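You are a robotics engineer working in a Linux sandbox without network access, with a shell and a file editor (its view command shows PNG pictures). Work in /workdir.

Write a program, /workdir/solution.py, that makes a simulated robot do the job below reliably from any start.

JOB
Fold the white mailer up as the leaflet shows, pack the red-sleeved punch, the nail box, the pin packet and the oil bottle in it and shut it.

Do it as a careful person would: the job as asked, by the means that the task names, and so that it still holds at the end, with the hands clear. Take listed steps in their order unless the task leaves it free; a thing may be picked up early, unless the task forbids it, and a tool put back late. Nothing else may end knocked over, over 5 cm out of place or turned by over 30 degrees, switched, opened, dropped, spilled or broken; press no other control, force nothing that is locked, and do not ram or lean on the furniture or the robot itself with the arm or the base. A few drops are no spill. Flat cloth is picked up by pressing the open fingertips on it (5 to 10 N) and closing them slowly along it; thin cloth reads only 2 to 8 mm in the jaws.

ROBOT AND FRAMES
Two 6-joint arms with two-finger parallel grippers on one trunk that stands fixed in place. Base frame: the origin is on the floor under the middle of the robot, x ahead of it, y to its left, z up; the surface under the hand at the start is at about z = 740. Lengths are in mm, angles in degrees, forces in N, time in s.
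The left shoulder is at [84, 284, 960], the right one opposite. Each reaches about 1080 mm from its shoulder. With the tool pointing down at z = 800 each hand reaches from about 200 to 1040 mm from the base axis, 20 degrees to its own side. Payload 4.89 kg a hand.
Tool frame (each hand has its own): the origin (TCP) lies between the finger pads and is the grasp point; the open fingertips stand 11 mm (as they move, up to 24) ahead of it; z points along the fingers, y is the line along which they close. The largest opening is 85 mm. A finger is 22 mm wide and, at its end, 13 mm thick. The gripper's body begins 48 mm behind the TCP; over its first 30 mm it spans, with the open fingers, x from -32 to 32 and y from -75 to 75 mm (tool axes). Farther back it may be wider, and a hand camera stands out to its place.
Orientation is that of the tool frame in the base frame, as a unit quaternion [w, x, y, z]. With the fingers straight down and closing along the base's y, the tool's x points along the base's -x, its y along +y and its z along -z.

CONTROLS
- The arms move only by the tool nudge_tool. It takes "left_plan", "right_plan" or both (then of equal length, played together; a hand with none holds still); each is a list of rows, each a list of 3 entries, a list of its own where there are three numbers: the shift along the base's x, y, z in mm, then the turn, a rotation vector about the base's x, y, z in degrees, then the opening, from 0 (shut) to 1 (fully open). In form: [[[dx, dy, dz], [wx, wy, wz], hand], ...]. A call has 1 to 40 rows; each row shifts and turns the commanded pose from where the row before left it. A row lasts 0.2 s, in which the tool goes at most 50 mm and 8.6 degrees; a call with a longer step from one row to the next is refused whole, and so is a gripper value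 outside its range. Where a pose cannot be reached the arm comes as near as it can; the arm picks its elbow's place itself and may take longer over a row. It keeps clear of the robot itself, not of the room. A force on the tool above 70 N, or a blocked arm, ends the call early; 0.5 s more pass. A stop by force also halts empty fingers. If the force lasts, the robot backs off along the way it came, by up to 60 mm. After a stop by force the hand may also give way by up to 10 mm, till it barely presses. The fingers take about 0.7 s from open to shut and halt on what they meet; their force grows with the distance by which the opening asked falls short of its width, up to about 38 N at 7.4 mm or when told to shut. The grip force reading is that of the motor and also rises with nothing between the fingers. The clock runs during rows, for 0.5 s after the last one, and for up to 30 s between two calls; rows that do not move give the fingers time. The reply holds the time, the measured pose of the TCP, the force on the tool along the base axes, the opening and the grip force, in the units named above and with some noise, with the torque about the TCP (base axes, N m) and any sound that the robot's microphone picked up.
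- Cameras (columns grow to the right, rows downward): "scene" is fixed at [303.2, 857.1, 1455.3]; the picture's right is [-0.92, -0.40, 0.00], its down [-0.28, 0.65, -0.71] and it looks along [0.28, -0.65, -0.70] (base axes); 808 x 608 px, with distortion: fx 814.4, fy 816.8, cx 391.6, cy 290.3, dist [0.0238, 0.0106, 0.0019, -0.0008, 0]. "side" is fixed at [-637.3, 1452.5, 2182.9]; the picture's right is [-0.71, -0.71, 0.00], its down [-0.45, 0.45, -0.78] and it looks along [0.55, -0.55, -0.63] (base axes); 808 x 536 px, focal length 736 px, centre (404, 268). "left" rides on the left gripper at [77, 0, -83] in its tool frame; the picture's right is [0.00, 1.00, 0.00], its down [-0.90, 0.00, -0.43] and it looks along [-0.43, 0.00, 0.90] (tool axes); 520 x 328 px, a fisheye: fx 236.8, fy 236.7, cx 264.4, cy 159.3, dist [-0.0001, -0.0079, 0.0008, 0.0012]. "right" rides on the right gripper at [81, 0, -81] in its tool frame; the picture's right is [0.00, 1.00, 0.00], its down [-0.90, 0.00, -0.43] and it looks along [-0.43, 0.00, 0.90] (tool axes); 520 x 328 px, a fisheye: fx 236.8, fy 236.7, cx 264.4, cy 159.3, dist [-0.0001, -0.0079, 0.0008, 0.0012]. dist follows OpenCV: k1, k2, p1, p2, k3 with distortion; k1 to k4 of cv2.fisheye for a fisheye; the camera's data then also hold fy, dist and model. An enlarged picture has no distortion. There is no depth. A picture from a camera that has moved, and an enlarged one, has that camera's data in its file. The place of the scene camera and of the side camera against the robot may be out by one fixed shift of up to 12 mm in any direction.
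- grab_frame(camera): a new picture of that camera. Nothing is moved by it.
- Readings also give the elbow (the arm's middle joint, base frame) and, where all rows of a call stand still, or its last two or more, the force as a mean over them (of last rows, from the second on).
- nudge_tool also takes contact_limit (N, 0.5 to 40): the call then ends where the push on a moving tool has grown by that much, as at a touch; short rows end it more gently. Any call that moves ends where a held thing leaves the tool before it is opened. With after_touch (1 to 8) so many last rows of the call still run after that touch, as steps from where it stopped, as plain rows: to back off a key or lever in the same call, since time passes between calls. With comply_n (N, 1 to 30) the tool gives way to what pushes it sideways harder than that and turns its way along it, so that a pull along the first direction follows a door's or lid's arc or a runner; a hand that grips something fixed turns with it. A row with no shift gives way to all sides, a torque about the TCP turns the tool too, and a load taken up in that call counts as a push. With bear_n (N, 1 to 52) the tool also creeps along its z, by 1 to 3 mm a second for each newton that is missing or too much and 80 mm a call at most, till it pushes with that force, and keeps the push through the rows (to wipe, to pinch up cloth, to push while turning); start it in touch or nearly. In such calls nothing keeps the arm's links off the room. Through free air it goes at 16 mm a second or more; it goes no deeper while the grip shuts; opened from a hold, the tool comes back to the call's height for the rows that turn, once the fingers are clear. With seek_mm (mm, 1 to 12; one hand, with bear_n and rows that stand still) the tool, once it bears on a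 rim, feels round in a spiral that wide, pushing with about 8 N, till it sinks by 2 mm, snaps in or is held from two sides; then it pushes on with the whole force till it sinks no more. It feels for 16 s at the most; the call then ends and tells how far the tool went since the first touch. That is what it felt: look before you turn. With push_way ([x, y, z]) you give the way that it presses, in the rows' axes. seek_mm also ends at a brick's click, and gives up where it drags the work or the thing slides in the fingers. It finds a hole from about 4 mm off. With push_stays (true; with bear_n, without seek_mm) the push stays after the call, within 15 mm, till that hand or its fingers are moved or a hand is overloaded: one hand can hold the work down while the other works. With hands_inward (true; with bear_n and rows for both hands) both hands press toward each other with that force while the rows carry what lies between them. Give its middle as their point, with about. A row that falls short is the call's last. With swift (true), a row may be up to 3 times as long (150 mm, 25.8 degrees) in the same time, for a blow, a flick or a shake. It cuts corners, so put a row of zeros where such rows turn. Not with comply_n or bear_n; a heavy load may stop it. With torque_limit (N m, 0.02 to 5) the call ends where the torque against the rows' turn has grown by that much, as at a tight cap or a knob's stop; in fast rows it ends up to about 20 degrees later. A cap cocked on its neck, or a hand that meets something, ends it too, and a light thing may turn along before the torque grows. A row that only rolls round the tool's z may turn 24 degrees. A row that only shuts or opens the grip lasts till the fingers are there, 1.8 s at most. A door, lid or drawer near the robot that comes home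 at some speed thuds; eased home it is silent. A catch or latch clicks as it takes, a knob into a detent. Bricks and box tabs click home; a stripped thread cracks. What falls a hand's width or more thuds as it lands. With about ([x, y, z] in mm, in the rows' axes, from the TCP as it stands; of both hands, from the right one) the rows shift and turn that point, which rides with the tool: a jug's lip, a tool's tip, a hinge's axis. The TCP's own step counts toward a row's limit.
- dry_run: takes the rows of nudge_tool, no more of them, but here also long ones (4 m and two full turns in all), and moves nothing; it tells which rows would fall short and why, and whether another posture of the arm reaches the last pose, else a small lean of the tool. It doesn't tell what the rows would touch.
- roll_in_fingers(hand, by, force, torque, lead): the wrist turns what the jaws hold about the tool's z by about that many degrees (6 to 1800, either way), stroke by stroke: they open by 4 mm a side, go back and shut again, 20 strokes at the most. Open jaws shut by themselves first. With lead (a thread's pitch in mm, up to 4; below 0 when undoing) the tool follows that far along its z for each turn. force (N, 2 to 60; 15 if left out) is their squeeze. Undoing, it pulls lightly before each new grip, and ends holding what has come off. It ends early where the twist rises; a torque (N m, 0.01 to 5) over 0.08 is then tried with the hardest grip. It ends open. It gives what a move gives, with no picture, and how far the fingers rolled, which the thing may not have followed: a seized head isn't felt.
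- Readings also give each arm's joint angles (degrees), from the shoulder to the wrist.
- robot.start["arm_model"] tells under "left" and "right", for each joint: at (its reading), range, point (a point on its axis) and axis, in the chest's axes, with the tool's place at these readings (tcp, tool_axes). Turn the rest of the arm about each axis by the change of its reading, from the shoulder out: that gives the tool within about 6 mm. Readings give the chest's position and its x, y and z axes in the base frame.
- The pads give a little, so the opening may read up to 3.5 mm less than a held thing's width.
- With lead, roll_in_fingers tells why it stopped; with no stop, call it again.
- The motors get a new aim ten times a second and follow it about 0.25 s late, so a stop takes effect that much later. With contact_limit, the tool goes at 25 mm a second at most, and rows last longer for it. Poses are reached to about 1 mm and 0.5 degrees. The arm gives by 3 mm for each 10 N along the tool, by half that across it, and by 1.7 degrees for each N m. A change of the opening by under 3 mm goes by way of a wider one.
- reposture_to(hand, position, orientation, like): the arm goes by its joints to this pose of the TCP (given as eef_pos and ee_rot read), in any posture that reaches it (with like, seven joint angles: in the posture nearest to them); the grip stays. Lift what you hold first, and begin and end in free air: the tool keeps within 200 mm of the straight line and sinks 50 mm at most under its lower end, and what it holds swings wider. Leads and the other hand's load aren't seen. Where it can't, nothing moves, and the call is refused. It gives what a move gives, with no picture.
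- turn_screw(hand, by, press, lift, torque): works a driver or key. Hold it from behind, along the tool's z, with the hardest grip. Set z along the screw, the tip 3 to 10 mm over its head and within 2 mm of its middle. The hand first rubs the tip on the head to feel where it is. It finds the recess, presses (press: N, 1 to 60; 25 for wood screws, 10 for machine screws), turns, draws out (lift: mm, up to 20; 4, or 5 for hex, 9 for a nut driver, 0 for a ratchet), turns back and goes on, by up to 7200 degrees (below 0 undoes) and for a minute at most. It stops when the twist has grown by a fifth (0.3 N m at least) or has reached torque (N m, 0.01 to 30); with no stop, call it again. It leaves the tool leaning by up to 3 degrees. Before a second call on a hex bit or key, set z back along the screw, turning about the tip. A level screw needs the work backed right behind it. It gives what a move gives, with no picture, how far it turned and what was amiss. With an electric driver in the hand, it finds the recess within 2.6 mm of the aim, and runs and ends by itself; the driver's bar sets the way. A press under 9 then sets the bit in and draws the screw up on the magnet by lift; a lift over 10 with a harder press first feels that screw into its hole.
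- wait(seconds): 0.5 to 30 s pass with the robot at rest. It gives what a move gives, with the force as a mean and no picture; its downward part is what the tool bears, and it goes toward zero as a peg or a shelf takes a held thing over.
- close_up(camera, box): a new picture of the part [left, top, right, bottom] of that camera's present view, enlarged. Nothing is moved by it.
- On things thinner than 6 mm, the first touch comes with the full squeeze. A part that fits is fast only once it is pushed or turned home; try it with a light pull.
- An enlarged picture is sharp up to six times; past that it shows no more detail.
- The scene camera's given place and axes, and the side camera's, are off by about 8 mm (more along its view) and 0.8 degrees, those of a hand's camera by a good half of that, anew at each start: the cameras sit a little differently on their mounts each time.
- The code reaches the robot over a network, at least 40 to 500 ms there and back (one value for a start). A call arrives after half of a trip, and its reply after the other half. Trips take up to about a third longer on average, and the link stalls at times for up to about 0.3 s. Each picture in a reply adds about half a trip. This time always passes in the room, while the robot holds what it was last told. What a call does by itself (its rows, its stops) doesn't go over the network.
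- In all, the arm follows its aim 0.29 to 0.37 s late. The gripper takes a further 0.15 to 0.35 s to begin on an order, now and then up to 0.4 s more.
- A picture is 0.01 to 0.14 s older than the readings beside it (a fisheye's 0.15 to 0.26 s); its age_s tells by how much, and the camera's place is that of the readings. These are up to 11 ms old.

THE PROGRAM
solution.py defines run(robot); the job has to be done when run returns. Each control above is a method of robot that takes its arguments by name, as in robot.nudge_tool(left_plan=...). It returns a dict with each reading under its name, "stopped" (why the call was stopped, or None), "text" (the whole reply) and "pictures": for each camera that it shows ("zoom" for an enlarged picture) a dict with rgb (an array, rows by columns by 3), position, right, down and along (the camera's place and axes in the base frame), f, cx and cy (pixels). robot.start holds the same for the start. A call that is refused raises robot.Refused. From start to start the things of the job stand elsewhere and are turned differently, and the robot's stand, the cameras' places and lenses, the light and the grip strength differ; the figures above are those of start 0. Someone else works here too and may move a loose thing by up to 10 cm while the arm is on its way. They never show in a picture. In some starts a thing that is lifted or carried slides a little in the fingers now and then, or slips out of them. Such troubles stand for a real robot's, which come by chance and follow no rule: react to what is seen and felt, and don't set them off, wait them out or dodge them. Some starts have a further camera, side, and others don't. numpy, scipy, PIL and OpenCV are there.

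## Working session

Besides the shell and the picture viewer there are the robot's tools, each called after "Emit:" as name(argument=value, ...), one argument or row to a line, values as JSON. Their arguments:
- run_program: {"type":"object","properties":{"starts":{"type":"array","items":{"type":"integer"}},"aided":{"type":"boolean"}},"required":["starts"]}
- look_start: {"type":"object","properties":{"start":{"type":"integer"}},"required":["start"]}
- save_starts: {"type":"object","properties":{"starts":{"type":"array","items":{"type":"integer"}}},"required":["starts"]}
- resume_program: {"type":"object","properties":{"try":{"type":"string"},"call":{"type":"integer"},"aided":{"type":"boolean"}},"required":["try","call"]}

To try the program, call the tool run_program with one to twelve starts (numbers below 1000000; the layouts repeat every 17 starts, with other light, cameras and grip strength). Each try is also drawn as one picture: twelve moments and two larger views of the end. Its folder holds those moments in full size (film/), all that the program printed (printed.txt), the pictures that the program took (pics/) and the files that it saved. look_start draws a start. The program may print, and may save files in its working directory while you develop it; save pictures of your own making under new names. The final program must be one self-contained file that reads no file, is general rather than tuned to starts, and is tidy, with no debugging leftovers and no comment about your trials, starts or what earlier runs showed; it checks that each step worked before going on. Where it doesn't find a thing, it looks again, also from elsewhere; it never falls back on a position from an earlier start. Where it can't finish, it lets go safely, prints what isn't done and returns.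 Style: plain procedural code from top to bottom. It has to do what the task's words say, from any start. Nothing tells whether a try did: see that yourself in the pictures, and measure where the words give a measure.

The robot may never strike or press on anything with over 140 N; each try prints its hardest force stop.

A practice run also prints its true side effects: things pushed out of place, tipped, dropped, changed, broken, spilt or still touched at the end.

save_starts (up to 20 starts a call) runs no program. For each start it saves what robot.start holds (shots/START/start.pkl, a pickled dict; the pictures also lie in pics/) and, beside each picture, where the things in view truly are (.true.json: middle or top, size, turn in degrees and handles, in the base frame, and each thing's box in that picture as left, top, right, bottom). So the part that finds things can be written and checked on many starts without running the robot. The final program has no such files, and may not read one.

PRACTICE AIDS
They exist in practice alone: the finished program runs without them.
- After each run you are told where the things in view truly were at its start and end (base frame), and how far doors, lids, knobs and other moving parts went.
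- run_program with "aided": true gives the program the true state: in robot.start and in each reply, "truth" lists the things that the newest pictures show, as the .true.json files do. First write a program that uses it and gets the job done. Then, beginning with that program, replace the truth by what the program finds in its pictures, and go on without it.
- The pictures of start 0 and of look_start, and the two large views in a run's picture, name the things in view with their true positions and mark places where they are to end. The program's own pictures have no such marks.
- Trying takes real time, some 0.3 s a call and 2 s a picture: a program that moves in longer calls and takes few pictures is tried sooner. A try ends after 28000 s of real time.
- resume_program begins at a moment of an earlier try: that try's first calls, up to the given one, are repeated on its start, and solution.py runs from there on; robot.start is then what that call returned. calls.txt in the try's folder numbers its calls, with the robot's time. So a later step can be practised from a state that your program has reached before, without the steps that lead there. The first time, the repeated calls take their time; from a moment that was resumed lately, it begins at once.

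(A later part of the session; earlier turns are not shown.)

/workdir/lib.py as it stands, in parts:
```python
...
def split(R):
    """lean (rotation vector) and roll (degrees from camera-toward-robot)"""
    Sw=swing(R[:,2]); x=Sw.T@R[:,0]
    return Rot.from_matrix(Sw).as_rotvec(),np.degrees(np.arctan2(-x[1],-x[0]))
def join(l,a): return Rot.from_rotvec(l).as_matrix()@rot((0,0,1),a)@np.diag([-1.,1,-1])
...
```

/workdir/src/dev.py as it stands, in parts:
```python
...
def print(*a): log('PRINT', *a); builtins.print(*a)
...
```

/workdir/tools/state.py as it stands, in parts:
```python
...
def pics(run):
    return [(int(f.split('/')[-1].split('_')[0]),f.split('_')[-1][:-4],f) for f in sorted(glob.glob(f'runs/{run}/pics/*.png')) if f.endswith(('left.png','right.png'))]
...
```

Emit:
resume_program(
  try="094_start79",
  call=160,
  aided=true,
)

```text
start 79: the program ran to its end; ended at 759 s after 79 calls; force stops 0; side effects: none; picture: runs/100_start79/film.png
truly, at the start (base frame, mm): white mailer middle [475.0, -44.0, 741.0], turned -97.0 degrees; red-sleeved punch middle [605.0, -391.0, 762.0], turned -13.0 degrees; white mailer inside top [479.0, -44.0, 743.0], turned -97.0 degrees; nail box middle [427.0, 222.0, 751.0], turned -10.0 degrees; pin packet middle [646.0, 170.0, 749.0], turned -161.0 degrees; oil bottle middle [475.0, 308.0, 749.0], turned 102.0 degrees; white mailer right back ear middle [546.0, -185.0, 741.0], turned to 0.0 degrees (shut 90.0, open 0.0); white mailer right outer wall middle [458.0, -182.0, 741.0], turned to -0.0 degrees (shut 90.0, open 0.0); white mailer right wall top middle [454.0, -215.0, 741.0], turned to 0.0 degrees (shut 90.0, open 0.0); white mailer right inner wall middle [450.0,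 -248.0, 741.0], turned to 0.0 degrees (shut 90.0, open 0.0); white mailer right lid wing middle [637.0, -184.0, 741.0], turned to 0.0 degrees (shut 90.0, open 0.0); white mailer back wall middle [564.0, -55.0, 741.0], turned to -0.0 degrees (shut 90.0, open 0.0); leaflet middle [830.0, 364.0, 873.0], turned -89.0 degrees; white mailer right front ear middle [371.0, -163.0, 742.0], turned to -0.0 degrees (shut 90.0, open 0.0); white mailer lid middle [651.0, -65.0, 741.0], turned to -0.0 degrees (shut 90.0, open 0.0); white mailer left inner wall middle [500.0, 161.0, 741.0], turned to 0.0 degrees (shut 90.0, open 0.0)
truly, at the end (base frame, mm): white mailer middle [528.0, 45.0, 741.0], turned -98.0 degrees; red-sleeved punch middle [605.0, -391.0, 762.0], turned -13.0 degrees; white mailer inside top [532.0, 44.0, 743.0], turned -98.0 degrees; nail box middle [610.0, 298.0, 751.0], turned 90.0 degrees; pin packet middle [686.0, 375.0, 749.0], turned -180.0 degrees; oil bottle middle [439.0, 334.0, 749.0], turned -120.0 degrees; white mailer right lid wing middle [584.0, -84.0, 860.0], turned to 0.0 degrees (shut 90.0, open 0.0); white mailer right inner wall middle [502.0, -135.0, 806.0], turned to 1.1 degrees (shut 90.0, open 0.0); white mailer left lid wing middle [618.0, 152.0, 860.0], turned to -0.1 degrees (shut 90.0, open 0.0); white mailer tuck flap middle [611.0, 33.0, 943.0], turned to 0.9 degrees (shut 90.0, open 0.0); white mailer left inner wall middle [546.0, 167.0, 811.0], turned to 73.7 degrees (shut 90.0, open 0.0); white mailer right wall top middle [506.0, -111.0, 784.0], turned to 1.1 degrees (shut 90.0, open 0.0); white mailer left wall top middle [549.0, 191.0, 792.0], turned to 24.1 degrees (shut 90.0, open 0.0); white mailer left front ear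 middle [508.0, 155.0, 773.0], turned to 87.1 degrees (shut 90.0, open 0.0); white mailer lid middle [601.0, 34.0, 859.0], turned to -0.3 degrees (shut 90.0, open 0.0); white mailer right front ear middle [477.0, -56.0, 773.0], turned to 85.2 degrees (shut 90.0, open 0.0)
truly, parts that move: white mailer right back ear turns from 90 (shut) to 0 (open) degrees: 0 at the start, 0 to 0 on the way, 0 at the end; white mailer right outer wall turns from 90 (shut) to 0 (open) degrees: -0 at the start, -0 to -0 on the way, -0 at the end; white mailer right wall top turns from 90 (shut) to 0 (open) degrees: 0 at the start, 0 to 0 on the way, 0 at the end; white mailer right inner wall turns from 90 (shut) to 0 (open) degrees: 0 at the start, 0 to 0 on the way, 0 at the end; white mailer right lid wing turns from 90 (shut) to 0 (open) degrees: 0 at the start, 0 to 0 on the way, 0 at the end; white mailer back wall turns from 90 (shut) to 0 (open) degrees: -0 at the start, -0 to -0 on the way, -0 at the end; white mailer right front ear turns from 90 (shut) to 0 (open) degrees: -0 at the start, -0 to -0 on the way, -0 at the end; white mailer lid turns from 90 (shut) to 0 (open) degrees: -0 at the start, -0 to -0 on the way, -0 at the end
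roll_side: the left hand missed the double wall
roll_side: the left hand missed the double wall
roll_side: the left hand missed the double wall
```

```bash
cd /workdir; cat runs/100_start79/log.txt | cut -c1-200; grep -v "|l.*|R" runs/100_start79/trace.txt | cut -d' ' -f1,3-6,11- | sed 's/ rfe.*//' | cut -c1-200
```

```text
177 593s look at 513,38 -92.5 err -0.1,0.2,-0.2 -0.5 ba=84/85 lbe=89/81 lo=52/50 lt=65/56 li=84/42 [0.91 0.7]
188 641s PRINT roll_side: the left hand missed the double wall
193 652s look at 518,40 -94.5 err -0.1,0.6,-0.2 -0.5 ba=85/85 lbe=89/81 lo=50/75 lt=37/19 li=87/69 [0.83 0.7]
204 695s PRINT roll_side: the left hand missed the double wall
209 705s look at 523,43 -96.8 err -0.9,-0.2,-0.2 -0.8 ba=84/86 lbe=89/81 lo=50/80 lt=36/19 li=86/72 [0.86 0.7]
220 747s PRINT roll_side: the left hand missed the double wall
225 758s look at 529,46 -98.8 err -0.7,0.4,-0.3 -0.8 ba=85/86 lbe=89/81 lo=50/82 lt=40/24 li=83/74 [0.91 0.7]
167 |L -170,0,65 w37.8 F-0,0,0 M-1,5,2 y-92 t0 lfe88 lo64
168 |L -122,0,70 w38.2 F0,-0,3 M0,4,1 y-92 t0 lfe89 lbe88 lo82 lt76 li9
169 |L -120,1,62 w39.8 F5,-2,21 M0,4,1 y-92 t0 lfe88 lbe88 lo80 lt91 li12
170 |L -87,-3,38 w55.4 F0,-0,2 M0,4,1 y-92 t0 lfe90 lbe90 lo90 lt94 li25
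171 |L -99,-1,14 w30.1 F1,0,1 M-1,5,2 y-92 t0 lfe90 lbe90 lo90 lt97 li62
172 |L -100,-1,18 w23.6 F-0,1,-1 M-1,5,3 y-92 t1 lfe89 lbe89 lo89 lt90 li74
173 |L -97,-1,94 w83.6 F-1,-0,-1 M-1,5,2 y-92 t0 lfe88 lbe83 lt56 li42
175 |L -187,-43,294 w83.6 F-0,-1,0 M-1,5,1 y-92 t0 lfe88 lt56 li42
183 |L -172,-1,66 w37.4 F0,0,0 M0,1,2 y-93 t0 lfe88 lo49 lt56 li42
184 |L -123,-2,68 w38.0 F0,-0,0 M1,-0,2 y-92 t0 lfe88 lbe84 lo57 lt66 li47
185 |L -120,-1,62 w39.6 F4,-5,24 M1,-0,1 y-92 t0 lfe87 lbe84 lo58 lt59 li57
186 |L -88,-1,42 w70.5 F0,-1,0 M1,-0,1 y-92 t0 lfe88 lbe88 lo80 lt30 li70
187 |L -96,-1,26 w59.6 F6,-2,14 M1,-0,1 y-92 t0 lfe87 lbe87 lo76 li118
188 |L -101,-2,28 w59.5 F13,4,0 M-5,-0,3 y-93 t1 lfe87 lbe87 lo75 li118
189 |L -106,-2,140 w69.9 F0,1,0 M-2,2,2 y-93 t0 ba85 lt19 li69
191 |L -188,-48,293 w85.2 F-0,-1,1 M-2,4,1 y-94 t0 lfe87 lt19 li69
199 |L -172,-2,64 w38.3 F0,0,-0 M0,0,2 y-94 t0 lbe82 lo49 lt19 li69
200 |L -122,-1,66 w38.3 F-0,-2,0 M0,-1,2 y-94 t0 lfe88 lbe84 lo57 lt36 li80
201 |L -120,-2,62 w40.4 F5,-5,24 M0,0,1 y-94 t0 lfe88 lbe84 lo58 lt33 li85
202 |L -88,0,41 w61.1 F-2,-1,2 M0,0,2 y-94 t0 lfe89 lbe88 lo82 lt18 li87
203 |L -94,2,26 w56.7 F13,-0,18 M-2,1,1 y-94 t0 lfe88 lbe88 lo80 li120
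204 |L -100,2,27 w56.5 F20,5,-0 M-8,1,2 y-95 t0 lfe88 lbe88 lo80 li121
205 |L -107,-0,137 w66.4 F0,0,1 M-2,3,2 y-95 t0 ba86 lt19 li72
207 |L -189,-53,293 w85.4 F-0,-0,0 M-2,5,1 y-96 t0 lfe87 lt19 li72
215 |L -170,-3,64 w38.2 F-0,1,-0 M1,1,2 y-97 t0 lfe87 lo49 lt19 li72
216 |L -122,0,66 w38.2 F0,-0,-0 M1,1,2 y-97 t0 lfe88 lbe84 lo58 lt35 li82
217 |L -119,0,62 w39.8 F5,-5,22 M1,1,1 y-97 t0 lfe87 lbe84 lo58 lt31 li87
218 |L -88,-0,41 w60.1 F-0,0,-1 M1,1,2 y-96 t0 lfe89 lbe88 lo82 lt17 li91
219 |L -92,1,27 w55.4 F15,-1,21 M-0,2,1 y-97 t0 lfe88 lbe88 lo81 li121
220 |L -99,1,25 w55.2 F21,5,1 M-8,1,2 y-97 t0 lfe88 lbe88 lo82 li123
221 |L -107,2,139 w66.0 F0,-1,0 M-2,4,2 y-98 t0 ba86 lt24 li74
223 |L -184,-61,295 w85.2 F0,-0,-0 M-3,5,1 y-98 t0 lfe87 lt24 li74
```

```bash
cd /workdir && ls runs/100_start79/pics | grep left.png | tr '\n' ' '; cat > tools/mont.py <<'EOF'
"""mont.py x0,y0,x1,y1 scale cols run/name ..."""
import sys,glob
from PIL import Image, ImageDraw
box=[int(v) for v in sys.argv[1].split(',')]; sc=float(sys.argv[2]); cols=int(sys.argv[3]); names=sys.argv[4:]
w,h=int((box[2]-box[0])*sc),int((box[3]-box[1])*sc)
M=Image.new('RGB',(w*cols,h*((len(names)+cols-1)//cols)))
for i,n in enumerate(names):
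    if '/' in n: d,n=n.split('/')
    im=Image.open(f'runs/{d}/pics/{n}.png').convert('RGB').crop(box).resize((w,h),Image.LANCZOS)
    ImageDraw.Draw(im).text((4,4),d[:3]+' '+n,fill='yellow'); M.paste(im,(i%cols*w,i//cols*h))
M.save('v/s.png')
EOF
L=$(ls runs/100_start79/pics | grep left.png | sed 's/.png//' | tr '\n' ' '); python3 tools/mont.py 150,60,280,200 2.4 4 094_start79/222_left 246_left 270_left 293_left 317_left 340_left 357_left 380_left 100_start79/$L
```

```text
218_left.png 249_left.png 267_left.png 284_left.png 
```

View /workdir/v/s.png

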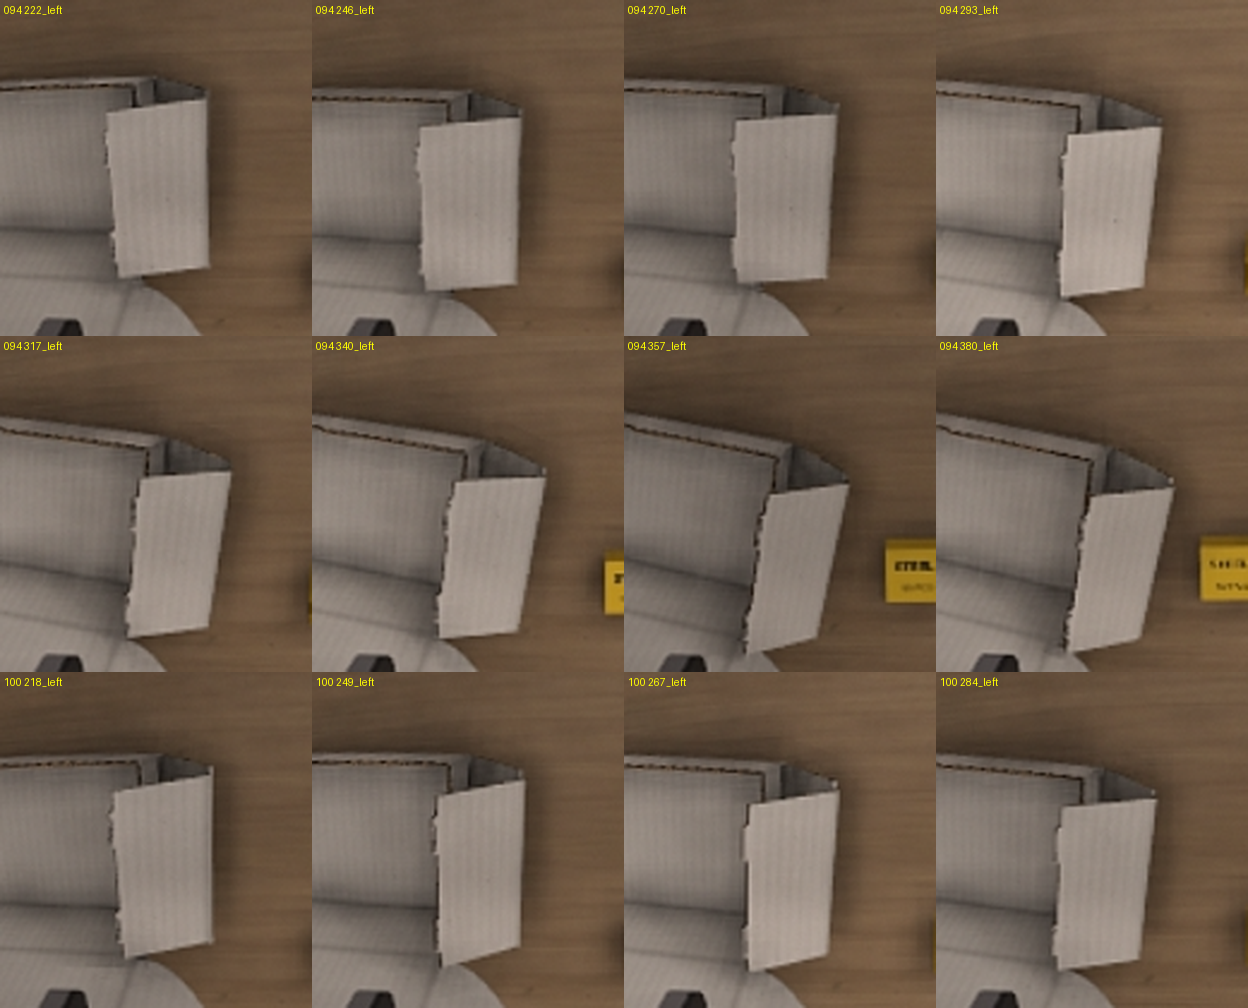

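```bash
cd /workdir && cat > /tmp/rolls2.py <<'EOF'
import glob,re,sys
for d in sorted(glob.glob(sys.argv[1])):
    T=[l.rstrip() for l in open(d+'/trace.txt')]
    out=[]
    for i,l in enumerate(T):
        m=re.search(r'\|([LR]) -?1[67]\d,\S+ w3[678]',l)
        if m and l.split()[1].startswith('roll_side') and i+8<len(T):
            s=m.group(1).lower(); o=s+':'
            for k in range(0,5):
                x=T[i+k]
                g=lambda k:(re.search(rf' {s}{k}(-?\d+)',x) or [0,'0'])[1]
                o+=f" {g('o')}/{g('t')}/{g('i')}"
                if k==2:
                    f=re.search(r'\|[LR] (\S+),\S+,(\S+) w(\S+)',x); mm=re.search(r' M(-?\d+)',x)
                    o+=f"[u{abs(int(f.group(1))-int(mm.group(1)))} z{f.group(2)}]"
            fr=[re.search(r' fr(\d+)',x) for x in T[max(0,i-8):i]]; fr=[f.group(1) for f in fr if f]
            out.append(o+(f' fr{fr[-1]}' if fr else ''))
    if out: print(d[10:],' || '.join(out))
EOF
python3 /tmp/rolls2.py 'runs/09[026]_start*'
```

```text
tart51 l: 64/0/0 83/80/8 83/89/14[u118 z61] 90/93/25 90/98/60 fr84 || r: 63/0/0 81/75/9 80/91/13[u118 z60] 90/97/24 90/98/62 fr85
tart52 l: 63/0/0 81/79/9 80/91/12[u120 z63] 90/94/25 90/98/62 fr84 || r: 61/0/0 83/81/8 82/92/12[u117 z60] 90/99/22 90/98/61 fr85
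tart53 l: 63/0/0 83/79/8 83/85/14[u121 z62] 90/81/40 89/79/82 fr84 || r: 63/0/0 84/74/9 84/88/14[u117 z61] 89/89/34 89/90/71 fr84
tart54 l: 63/0/0 84/78/8 83/86/14[u119 z62] 90/83/37 89/83/79 fr85 || r: 63/0/0 84/75/8 83/88/14[u117 z62] 90/90/32 90/90/72 fr84
tart55 l: 63/0/0 82/76/9 81/90/12[u118 z61] 90/94/27 90/96/64 fr84 || r: 62/0/0 86/74/8 85/94/12[u117 z61] 90/99/22 90/98/60 fr85
tart56 l: 62/0/0 82/81/8 81/93/10[u119 z61] 90/96/22 90/98/62 fr85 || r: 63/0/0 84/75/8 83/93/11[u118 z61] 90/98/23 89/98/63 fr86
tart57 l: 64/0/0 83/77/8 82/91/12[u120 z60] 90/96/21 90/98/60 fr85 || r: 64/0/0 84/80/8 84/93/14[u117 z61] 90/99/22 90/99/60 fr86
tart58 l: 63/0/0 82/78/8 81/91/10[u121 z62] 90/96/25 90/97/62 fr84 || r: 63/0/0 83/80/8 82/93/12[u118 z60] 90/98/21 90/98/62 fr85
tart59 l: 64/0/0 87/77/8 86/92/14[u117 z60] 90/96/23 90/98/62 fr85 || r: 64/0/0 85/80/8 84/93/14[u119 z60] 90/98/19 90/98/60 fr85
tart60 l: 64/0/0 83/78/8 82/89/14[u119 z62] 90/94/27 90/98/61 fr84 || r: 62/0/0 84/77/8 82/93/10[u118 z61] 90/98/23 90/98/61 fr85
tart62 l: 63/0/0 83/77/8 82/91/11[u119 z62] 90/96/23 90/98/60 fr84 || r: 63/0/0 83/77/8 82/93/10[u120 z62] 90/98/21 90/98/61 fr85
tart63 l: 63/0/0 83/75/8 82/92/12[u120 z60] 90/96/23 90/99/60 fr85 || r: 63/0/0 83/78/8 82/92/14[u116 z61] 90/99/20 90/99/60 fr85
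tart851 l: 63/0/0 82/78/9 81/92/12[u120 z62] 90/97/22 90/98/60 fr85 || r: 63/0/0 83/77/8 82/93/12[u118 z59] 90/99/20 90/99/60 fr86
tart857 l: 63/0/0 83/78/9 81/92/11[u119 z61] 90/96/24 90/99/60 fr84 || r: 62/0/0 84/81/8 83/93/12[u117 z60] 90/99/21 90/99/60 fr85
tart858 l: 63/0/0 83/76/9 82/90/13[u119 z62] 90/94/27 90/97/63 fr84 || r: 63/0/0 82/82/8 82/92/14[u119 z60] 90/98/20 90/98/61 fr85
tart860 l: 63/0/0 81/80/9 80/90/12[u121 z61] 90/95/22 90/98/59 fr84 || r: 62/0/0 81/80/9 80/92/12[u118 z59] 90/99/19 90/99/59 fr85
tart865 l: 62/0/0 83/78/8 82/90/10[u118 z61] 90/95/26 90/98/62 fr84 || r: 63/0/0 84/77/8 83/92/13[u118 z60] 90/98/20 90/98/61 fr85
tart868 l: 64/0/0 82/79/8 82/89/14[u119 z62] 90/94/23 90/98/59 fr84 || r: 62/0/0 82/75/9 81/93/10[u119 z61] 90/98/22 90/98/61 fr85
tart877 l: 63/0/0 84/76/9 83/84/15[u119 z63] 90/79/41 89/80/82 fr84 || r: 62/0/0 84/79/8 84/89/11[u118 z62] 90/89/34 89/90/73 fr84
tart882 l: 63/0/0 83/78/9 82/89/12[u119 z60] 90/94/25 90/98/61 fr84 || r: 63/0/0 84/79/9 84/91/14[u118 z59] 90/96/21 90/98/60 fr84
tart894 l: 65/0/0 84/79/9 84/86/21[u116 z60] 90/92/25 90/96/59 fr84 || r: 63/0/0 83/78/8 82/91/12[u118 z59] 90/96/22 90/97/63 fr84
tart928 l: 63/0/0 82/75/9 81/92/12[u119 z62] 90/97/23 90/98/61 fr85 || r: 63/0/0 83/82/8 83/93/11[u117 z60] 90/99/20 90/98/61 fr86
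tart79 l: 64/0/0 82/76/9 81/91/12[u119 z62] 90/95/25 90/98/61 fr84
```

```bash
cd /workdir; sed -n '/^THINGS/,/^# ---.*leaflet/p' src/c_see.py; python3 - <<'EOF'
import sys; sys.path.insert(0,'tools')
from state import *
R='094_start87'; print([(p[0],p[1][0]) for p in pics(R) if p[0]>250])
EOF
awk '$1>225 && $1<275 {printf "%s:%s%s ", $1,$2, ($4=="grab_frame"?"*":"")}' runs/094_start87/calls.txt
```

```text
THINGS = {
    'punch': ('red', (60, 32, 32)),
    'nail box': ('yellow', (70, 42, 22)),
    'pin packet': ('blue', (55, 36, 18)),
    'oil bottle': ('white', (50, 31, 18))}


def blobs(mask, least):
    """The outlines of a mask's patches."""
    mask = cv2.morphologyEx(mask.astype(np.uint8), cv2.MORPH_CLOSE, np.ones((3, 3), np.uint8))
    outlines = cv2.findContours(mask, cv2.RETR_EXTERNAL, cv2.CHAIN_APPROX_NONE)[0]
    return [outline[:, 0].astype(float) for outline in outlines if len(outline) >= least]


def match_block(view, outline, size, level, rounded):
    """Fit a block of this size, lying on any face at this level, to an outline in the picture."""
    ways, yaws, best = np.arange(0, 180, 7.5), np.arange(180.0), None
    rays = np.stack([cos(ways), sin(ways)])
    for order in ((0, 1, 2), (0, 2, 1), (1, 2, 0))[:1 if rounded else 3]:
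        length, width, height = (size[i] for i in order)
        points = back_project(view, outline, TABLE + level + height / 2)
        low, high = (points[:, :2] @ rays).min(0), (points[:, :2] @ rays).max(0)
        sight = points.mean(0) - camera(view)[0]
        ends, sides = length * abs(cos(ways - yaws[:, None])), width * abs(sin(ways - yaws[:, None]))
        slant = abs(sight[:2] @ rays / sight[2]) * height
        misses = high - low - ends - (np.hypot(sides, slant) if rounded else sides + slant)
        misfits = np.hypot(misses.std(1), 0.4 * misses.mean(1)) + 1.5 * (height > size[2])
        if best is None or misfits.min() < best.misfit:
            centre = vec(*np.linalg.lstsq(rays.T, (low + high) / 2, rcond=None)[0], points[0, 2])
            best = SimpleNamespace(centre=centre, way=flat(yaws[misfits.argmin()]), misfit=misfits.min(),
                                   size=(length, width, height), distance=np.linalg.norm(sight))
    return best


def spot_thing(name, views, near=None):
    """The best match for a thing on the table in these views, or None. Its way points to the shaft or the nozzle."""
    colour, size = THINGS[name]
    found = []
    for view in views:
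        mask, nozzles = getattr(view, colour), None
        if name == 'oil bottle':
            points, _, owners, _ = pose_mailer(now.box)
            mask = mask & (cv2.dilate(silhouette(view, points, owners), np.ones((5, 5), np.uint8)) == 0)
            nozzles = [back_project(view, outline, TABLE + 9).mean(0) for outline in blobs(view.green, 3)]
        for outline in blobs(mask, 16):
            thing = match_block(view, outline, size, 6 * (name == 'punch'), name == 'punch')
            if name == 'punch':
                ends = [lookup(view.wood, project(view, thing.centre + np.outer(s * np.arange(45, 95, 3), thing.way)))
                        for s in (1, -1)]
                thing.way *= 1 if ends[0].sum() < ends[1].sum() else -1
            if nozzles is not None:
                own = [n - thing.centre for n in nozzles if np.linalg.norm(n - thing.centre) < 48]
                if not own:
                    continue
                thing.way *= 1 if own[0] @ thing.way > 0 else -1
            x, y, _ = thing.centre
            likely = x > 320 and abs(y) < 610 if near is None else np.linalg.norm(thing.centre - near) < 160
            if likely and thing.misfit < 6:
                found.append(thing)
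    for thing in found:
        thing.witnesses = sum(np.linalg.norm(other.centre - thing.centre) < 9 for other in found)
    return min((thing for thing in found if near is not None or thing.witnesses > 1), default=None,
               key=lambda thing: thing.misfit + thing.distance / 150 - thing.witnesses)


# ---------------------------------------------------------------- the leaflet's stand
[(255, 'l'), (256, 'r'), (258, 'r'), (270, 'l'), (271, 'r'), (273, 'l'), (285, 'l'), (286, 'r'), (288, 'l'), (296, 'l'), (297, 'r'), (300, 'l'), (302, 'l'), (303, 'r'), (305, 'l'), (306, 'r'), (308, 'l'), (313, 'l'), (314, 'r'), (316, 'l'), (321, 'l'), (322, 'r'), (325, 'l'), (330, 'l'), (331, 'r'), (333, 'l'), (338, 'l'), (339, 'r'), (341, 'l'), (346, 'l'), (347, 'r'), (349, 'l'), (355, 'l'), (356, 'r'), (358, 'l'), (363, 'l'), (364, 'r'), (366, 'l'), (371, 'l'), (372, 'r')]
226:729.0* 227:729.2* 228:734.8 229:734.9* 230:736.6 231:738.8 232:741.2 233:745.9 234:748.5 235:752.9 236:755.9 237:757.1 238:758.8 239:761.6 240:761.7* 241:762.0* 242:768.4 243:768.6* 244:770.1 245:772.2 246:774.6 247:780.1 248:782.7 249:786.8 250:789.8 251:790.0* 252:790.2* 253:796.3 254:796.5* 255:802.1 256:802.2* 257:802.5* 258:805.8 259:806.0* 260:806.2* 261:810.5 262:810.6* 263:812.3 264:814.1 265:817.6 266:820.7 267:820.8* 268:821.1* 269:824.6 270:824.7* 271:826.3 272:828.2 273:831.6 274:834.7 
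```

```bash
cd /workdir && cat mk2 && wc -l src/*.py && cat src/a_base.py src/b_arms.py
```

```text
#!/bin/bash
cd /workdir; cat src/[a-i]_*.py "$@" > solution.py; python3 -m py_compile solution.py; wc -l solution.py
   73 src/a_base.py
  253 src/b_arms.py
  366 src/c_see.py
   95 src/d_look.py
  144 src/dev.py
  265 src/e_fold.py
  124 src/f_pack.py
   97 src/g_shut.py
  389 src/h_plan.py
  102 src/i_run.py
 1908 total
"""Fold the white mailer, pack the four things in it and shut it.

The hand cameras find the blank, the things and the free room on the table. Each step is checked by
fitting a model of the mailer to new pictures, and is done again if it fell short.

Lengths are in mm and angles in degrees. The mailer's own frame has its origin on the table under
the middle of its floor, u along the front wall to the right, v toward the lid and z up.
"""
import re
from types import SimpleNamespace

import cv2
import numpy as np
from scipy.spatial.transform import Rotation

HANDS = ('left', 'right')
TABLE = 740.0
CARD = 3.0
FULL = 85.0
UP = np.array([0.0, 0.0, 1.0])
FEET = {'left': np.array([60.0, 420.0, 960.0]), 'right': np.array([60.0, -420.0, 960.0])}

# What is known at present: the last reply, the hands' aims, the mailer's model and frame, the things and the map.
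now = SimpleNamespace()


class Trouble(Exception):
    """A step that could not be done."""


# ---------------------------------------------------------------- geometry

def vec(*values):
    return np.array(values, float)


def unit(v):
    v = np.asarray(v, float)
    return v / np.linalg.norm(v, axis=-1, keepdims=True)


def sin(angle):
    return np.sin(np.radians(angle))


def cos(angle):
    return np.cos(np.radians(angle))


def wrap(angle):
    return (angle + 180) % 360 - 180


def heading(v):
    return np.degrees(np.arctan2(v[1], v[0]))


def flat(angle):
    return vec(cos(angle), sin(angle), 0)


def turn(axis, angle):
    return spin(unit(axis) * np.radians(angle))


def spin(rotvec):
    return Rotation.from_rotvec(rotvec).as_matrix()


def grid(*axes):
    return np.stack(np.meshgrid(*axes, indexing='ij'), -1).reshape(-1, len(axes)).astype(float)


# ---------------------------------------------------------------- tool poses
# A waypoint is (place, axes, opening, least number of rows); None keeps what was before.

def pointing(camera_way, z=(0, 0, -1)):
    """Tool axes with the fingers along z and the camera on the given side."""
    z = unit(z)
    x = unit(camera_way - z * (z @ camera_way))
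    return np.stack([x, np.cross(z, x), z], 1)


def leaning(angle, toward, camera_way=None):
    """Tool axes that lean from the upright toward one side."""
    toward = unit(toward)
    return pointing(toward if camera_way is None else camera_way, -toward * sin(angle) - UP * cos(angle))


def rolled(angle):
    """Upright tool axes; at zero the camera is on the robot's side."""
    return pointing(-flat(angle))


UPRIGHT = pointing((0, -1, 0))


def finger_reach(opening):
    """How far the fingertips stand ahead of the TCP."""
    return np.sqrt(57.2 ** 2 - (opening / 2 - 5.7) ** 2) - 32.8


def tip_at(point, axes, opening, rows=1):
    return point - axes[:, 2] * finger_reach(opening), axes, opening, rows


def at(point, axes, opening=0, x=0, y=0, rows=1):
    """The fingertips' point (x, y) at a point of the mailer's frame, mirrored to the side at work."""
    to_base = now.axes * (now.side, 1, 1)
    point = now.origin + to_base @ (point - x * axes[:, 0] - y * axes[:, 1])
    return tip_at(point, pointing(to_base @ axes[:, 0], to_base @ axes[:, 2]), opening, rows)


def stay(rows, opening=None):
    return None, None, opening, rows


def shifted(hand, by, rows=1):
    return now.aim[hand][0] + by, None, None, rows


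def within_reach(hand, place, axes):
    """The place, drawn toward the arm's foot as far as the arm needs."""
    places = place + np.outer(np.arange(0, 200, 10), unit((FEET[hand] - place) * (1, 1, 0)))
    strains = posture(hand, places, axes)[0]
    return places[np.argmax(strains < strains.min() + 1)] if np.linalg.norm(place - FEET[hand]) > 600 else place


def over(hand, waypoint, height):
    """The way to a waypoint that keeps this height over the table until it is above it."""
    start, end = (within_reach(hand, vec(*place[:2], max(place[2], TABLE + height)), axes)
                  for place, axes, *_ in (now.aim[hand], waypoint))
    return [(start, None, None, 1), (end, waypoint[1], waypoint[2], 1), waypoint]


def set_frame(place, yaw):
    now.origin, now.axes = vec(place[0], place[1], TABLE), turn(UP, yaw)


def work_on(side):
    """Choose the right (1) or left (-1) side. Returns the hand that holds and the hand that folds."""
    now.side = side
    return HANDS[::side]


# ---------------------------------------------------------------- arms

def posture(hand, place, axes):
    """How far past its easy range the arm is at these poses, its last joint's angle, and its wrist's parts."""
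    side = 1 if hand == 'left' else -1
    z = axes[..., 2]
    wrist = place - 242 * z
    out = wrist - FEET[hand]
    bearing = np.arctan2(out[..., 1], out[..., 0])
    bearing += side * np.arcsin(134 / np.maximum(np.hypot(out[..., 0], out[..., 1]), 134))
    normal = np.stack([-np.sin(bearing), np.cos(bearing), 0 * bearing], -1)
    link = unit(np.cross(z, normal) + 1e-9)
    span = np.linalg.norm(out - 100 * link + 134 * side * normal, axis=-1)
    roll = np.degrees(np.arctan2((np.cross(link, axes[..., 0]) * z).sum(-1), -(link * axes[..., 0]).sum(-1)))
    strain = np.maximum.reduce([span - 795, 225 - span, 3 * (abs(roll) - 160), 0 * span])
    return strain, roll, np.stack([wrist, wrist - 100 * link, wrist - 100 * link + 134 * side * normal], -2)


def measured(hand):
    w, x, y, z = now.reply[hand + '_ee_rot']
    return vec(*now.reply[hand + '_eef_pos']), Rotation.from_quat([x, y, z, w]).as_matrix()


def force(hand):
    return vec(*now.reply[hand + '_contact_force'])


def width(hand):
    return now.reply[hand + '_width']


def resync(hand, share=1.0):
    """Bring the kept aim in line with the measured pose, less what the arm gives under its load."""
    (place, axes), push, (aim_place, aim_axes, opening) = measured(hand), force(hand), now.aim[hand]
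    if np.linalg.norm(push) > 2.5:
        place = place - 0.15 * push - 0.15 * (push @ axes[:, 2]) * axes[:, 2]
    off = Rotation.from_matrix(axes @ aim_axes.T).as_rotvec()
    now.aim[hand] = aim_place + share * (place - aim_place), spin(share * off) @ aim_axes, opening


def lean_and_roll(axes):
    """Tool axes as a lean from the upright (a rotation vector) and a roll."""
    across = np.cross(-UP, axes[:, 2])
    lean = unit(across + 1e-12) * np.arctan2(np.linalg.norm(across), -axes[2, 2])
    return lean, heading(-spin(-lean) @ axes[:, 0])


def interpolate(hand, way, step, swing):
    """One pose for each row along the waypoints. The tool rolls the way that its last joint allows."""
    (place, axes, opening), poses = now.aim[hand], []
    for waypoint in way:
        goal, goal_axes, goal_opening = (old if new is None else new
                                         for old, new in zip((place, axes, opening), waypoint))
        (lean, roll), (goal_lean, goal_roll) = lean_and_roll(axes), lean_and_roll(goal_axes)
        joint = posture(hand, goal, goal_axes)[1] - posture(hand, place, axes)[1]
        roll_by = joint + wrap(goal_roll - roll - joint)
        count = int(max(waypoint[3], np.ceil(np.linalg.norm(goal - place) / step), np.ceil(abs(roll_by) / swing)))
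        while True:
            parts = np.linspace(0, 1, count + 1)
            turns = [spin(lean + (goal_lean - lean) * t) @ rolled(roll + roll_by * t) for t in parts]
            if Rotation.from_matrix([b @ a.T for a, b in zip(turns, turns[1:])]).magnitude().max() <= np.radians(swing):
                break
            count += 1
        poses += [(place + (goal - place) * t, r, opening + (goal_opening - opening) * t)
                  for t, r in zip(parts[1:], turns[1:])]
        place, axes, opening = goal, goal_axes, goal_opening
    return poses


def rows_for(hand, poses):
    """The rows of nudge_tool that lead through these poses."""
    return [[(b[0] - a[0]).tolist(), Rotation.from_matrix(b[1] @ a[1].T).as_rotvec(degrees=True).tolist(),
             float(np.clip(b[2] / FULL, 0, 1))] for a, b in zip([now.aim[hand]] + poses, poses)]


def move(ways, step=45, swing=8, **options):
    """Take each hand along its waypoints. Tells whether a touch that was asked for ended the move."""
    plans = {hand: interpolate(hand, way, step, swing) for hand, way in ways.items()}
    if now.rehearsal is not None:
        for hand, plan in plans.items():
            now.rehearsal[hand] += plan
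            now.aim[hand] = plan[-1]
        return False
    while any(plans.values()):
        count = min(40, max(map(len, plans.values())))
        for hand, plan in plans.items():
            plan += [(plan or [now.aim[hand]])[-1]] * (count - len(plan))
        try:
            now.reply = now.robot.nudge_tool(**{hand + '_plan': rows_for(hand, plan[:count])
                                                for hand, plan in plans.items()}, **options)
        except now.robot.Refused as refusal:
            raise Trouble(f'a move was refused: {refusal}')
        text, stopped = now.reply['text'], now.reply['stopped'] or ''
        row = re.search(r'row (\d+)', stopped)
        count = int(np.clip(int(row.group(1)), 1, count)) if row else count
        now.clicks += text.count('click')
        for hand, plan in plans.items():
            now.aim[hand] = plan[count - 1]
            if stopped or 'bear_n' in options or 'out of reach' in text:
                resync(hand)
            elif np.linalg.norm(force(hand)) < 2.5:
                resync(hand, 0.3)
            plan[:count] = interpolate(hand, [plan[count - 1] + (1,)], step, swing) if stopped else []
        for hand, least in list(now.held.items()):
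            if width(hand) < least:
                del now.held[hand]
                raise Trouble(f'the {hand} hand lost its hold')
        if 'out of reach' in text:
            raise Trouble('a pose was out of reach')
        if 'as was asked' in stopped:
            return True
        if stopped and 'held thing' not in stopped:
            raise Trouble(stopped)
    return False


def feel_along(hand, way, limit=12):
    """Go slowly along a way that should be free."""
    if move({hand: way}, contact_limit=limit):
        raise Trouble(f'the {hand} hand met something in its way')


def bear(hand, newtons, way=(stay(6),)):
    """Press down with this force, and go on pressing until the hand is moved again."""
    move({hand: way}, bear_n=newtons, push_stays=True, push_way=[0, 0, -1])


def press_at(hand, waypoint, newtons):
    """Come down gently on what lies at the waypoint and press on it."""
    if move({hand: [waypoint]}, contact_limit=5) and now.aim[hand][0][2] > waypoint[0][2] + 10:
        raise Trouble(f'the {hand} hand met something too high up')
    bear(hand, newtons)


def check_width(hand, least, most, what):
    if now.rehearsal is None and not least <= width(hand) <= most:
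        raise Trouble(f'the {hand} hand missed {what}')


def check_hold(hand, least, most, what):
    """Make sure that the jaws have shut on a thing this wide, and watch the hold from now on."""
    check_width(hand, least, most, what)
    if now.rehearsal is None:
        now.held[hand] = least


def let_go(hand, opening, lift=110):
    now.held.pop(hand, None)
    move({hand: [shifted(hand, 3 * UP), stay(3, opening), shifted(hand, lift * UP, 3)]})


def park(hand):
    move({hand: over(hand, (vec(430, 500 if hand == 'left' else -500, 1060), rolled(0), FULL, 1), 320)})


def withdraw():
    """Put down what is held, open a little and draw the hands back along their fingers, a free one first."""
    for hand in sorted(HANDS, key=lambda hand: hand in now.held):
        if now.aim[hand][0][2] > TABLE + 280 and hand not in now.held:
            continue
        try:
            if now.held.pop(hand, None) and force(hand)[2] < 3:
                move({hand: [shifted(hand, (TABLE + 5 - now.aim[hand][0][2]) * UP)]}, contact_limit=5)
            back = -50 * now.aim[hand][1][:, 2]
            move({hand: [shifted(hand, 2 * UP), stay(3, min(FULL, width(hand) + 10)), shifted(hand, back, 5),
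                         shifted(hand, back + 60 * UP, 3)]})
        except Trouble as trouble:
            print(f'withdraw: {trouble}')


def attempt(step, *arguments):
    """Do a step and tell whether it ran to its end. If not, the hands are drawn clear."""
    try:
        step(*arguments)
        return True
    except Trouble as trouble:
        print(f'{step.__name__}: {trouble}')
        withdraw()
        return False
```

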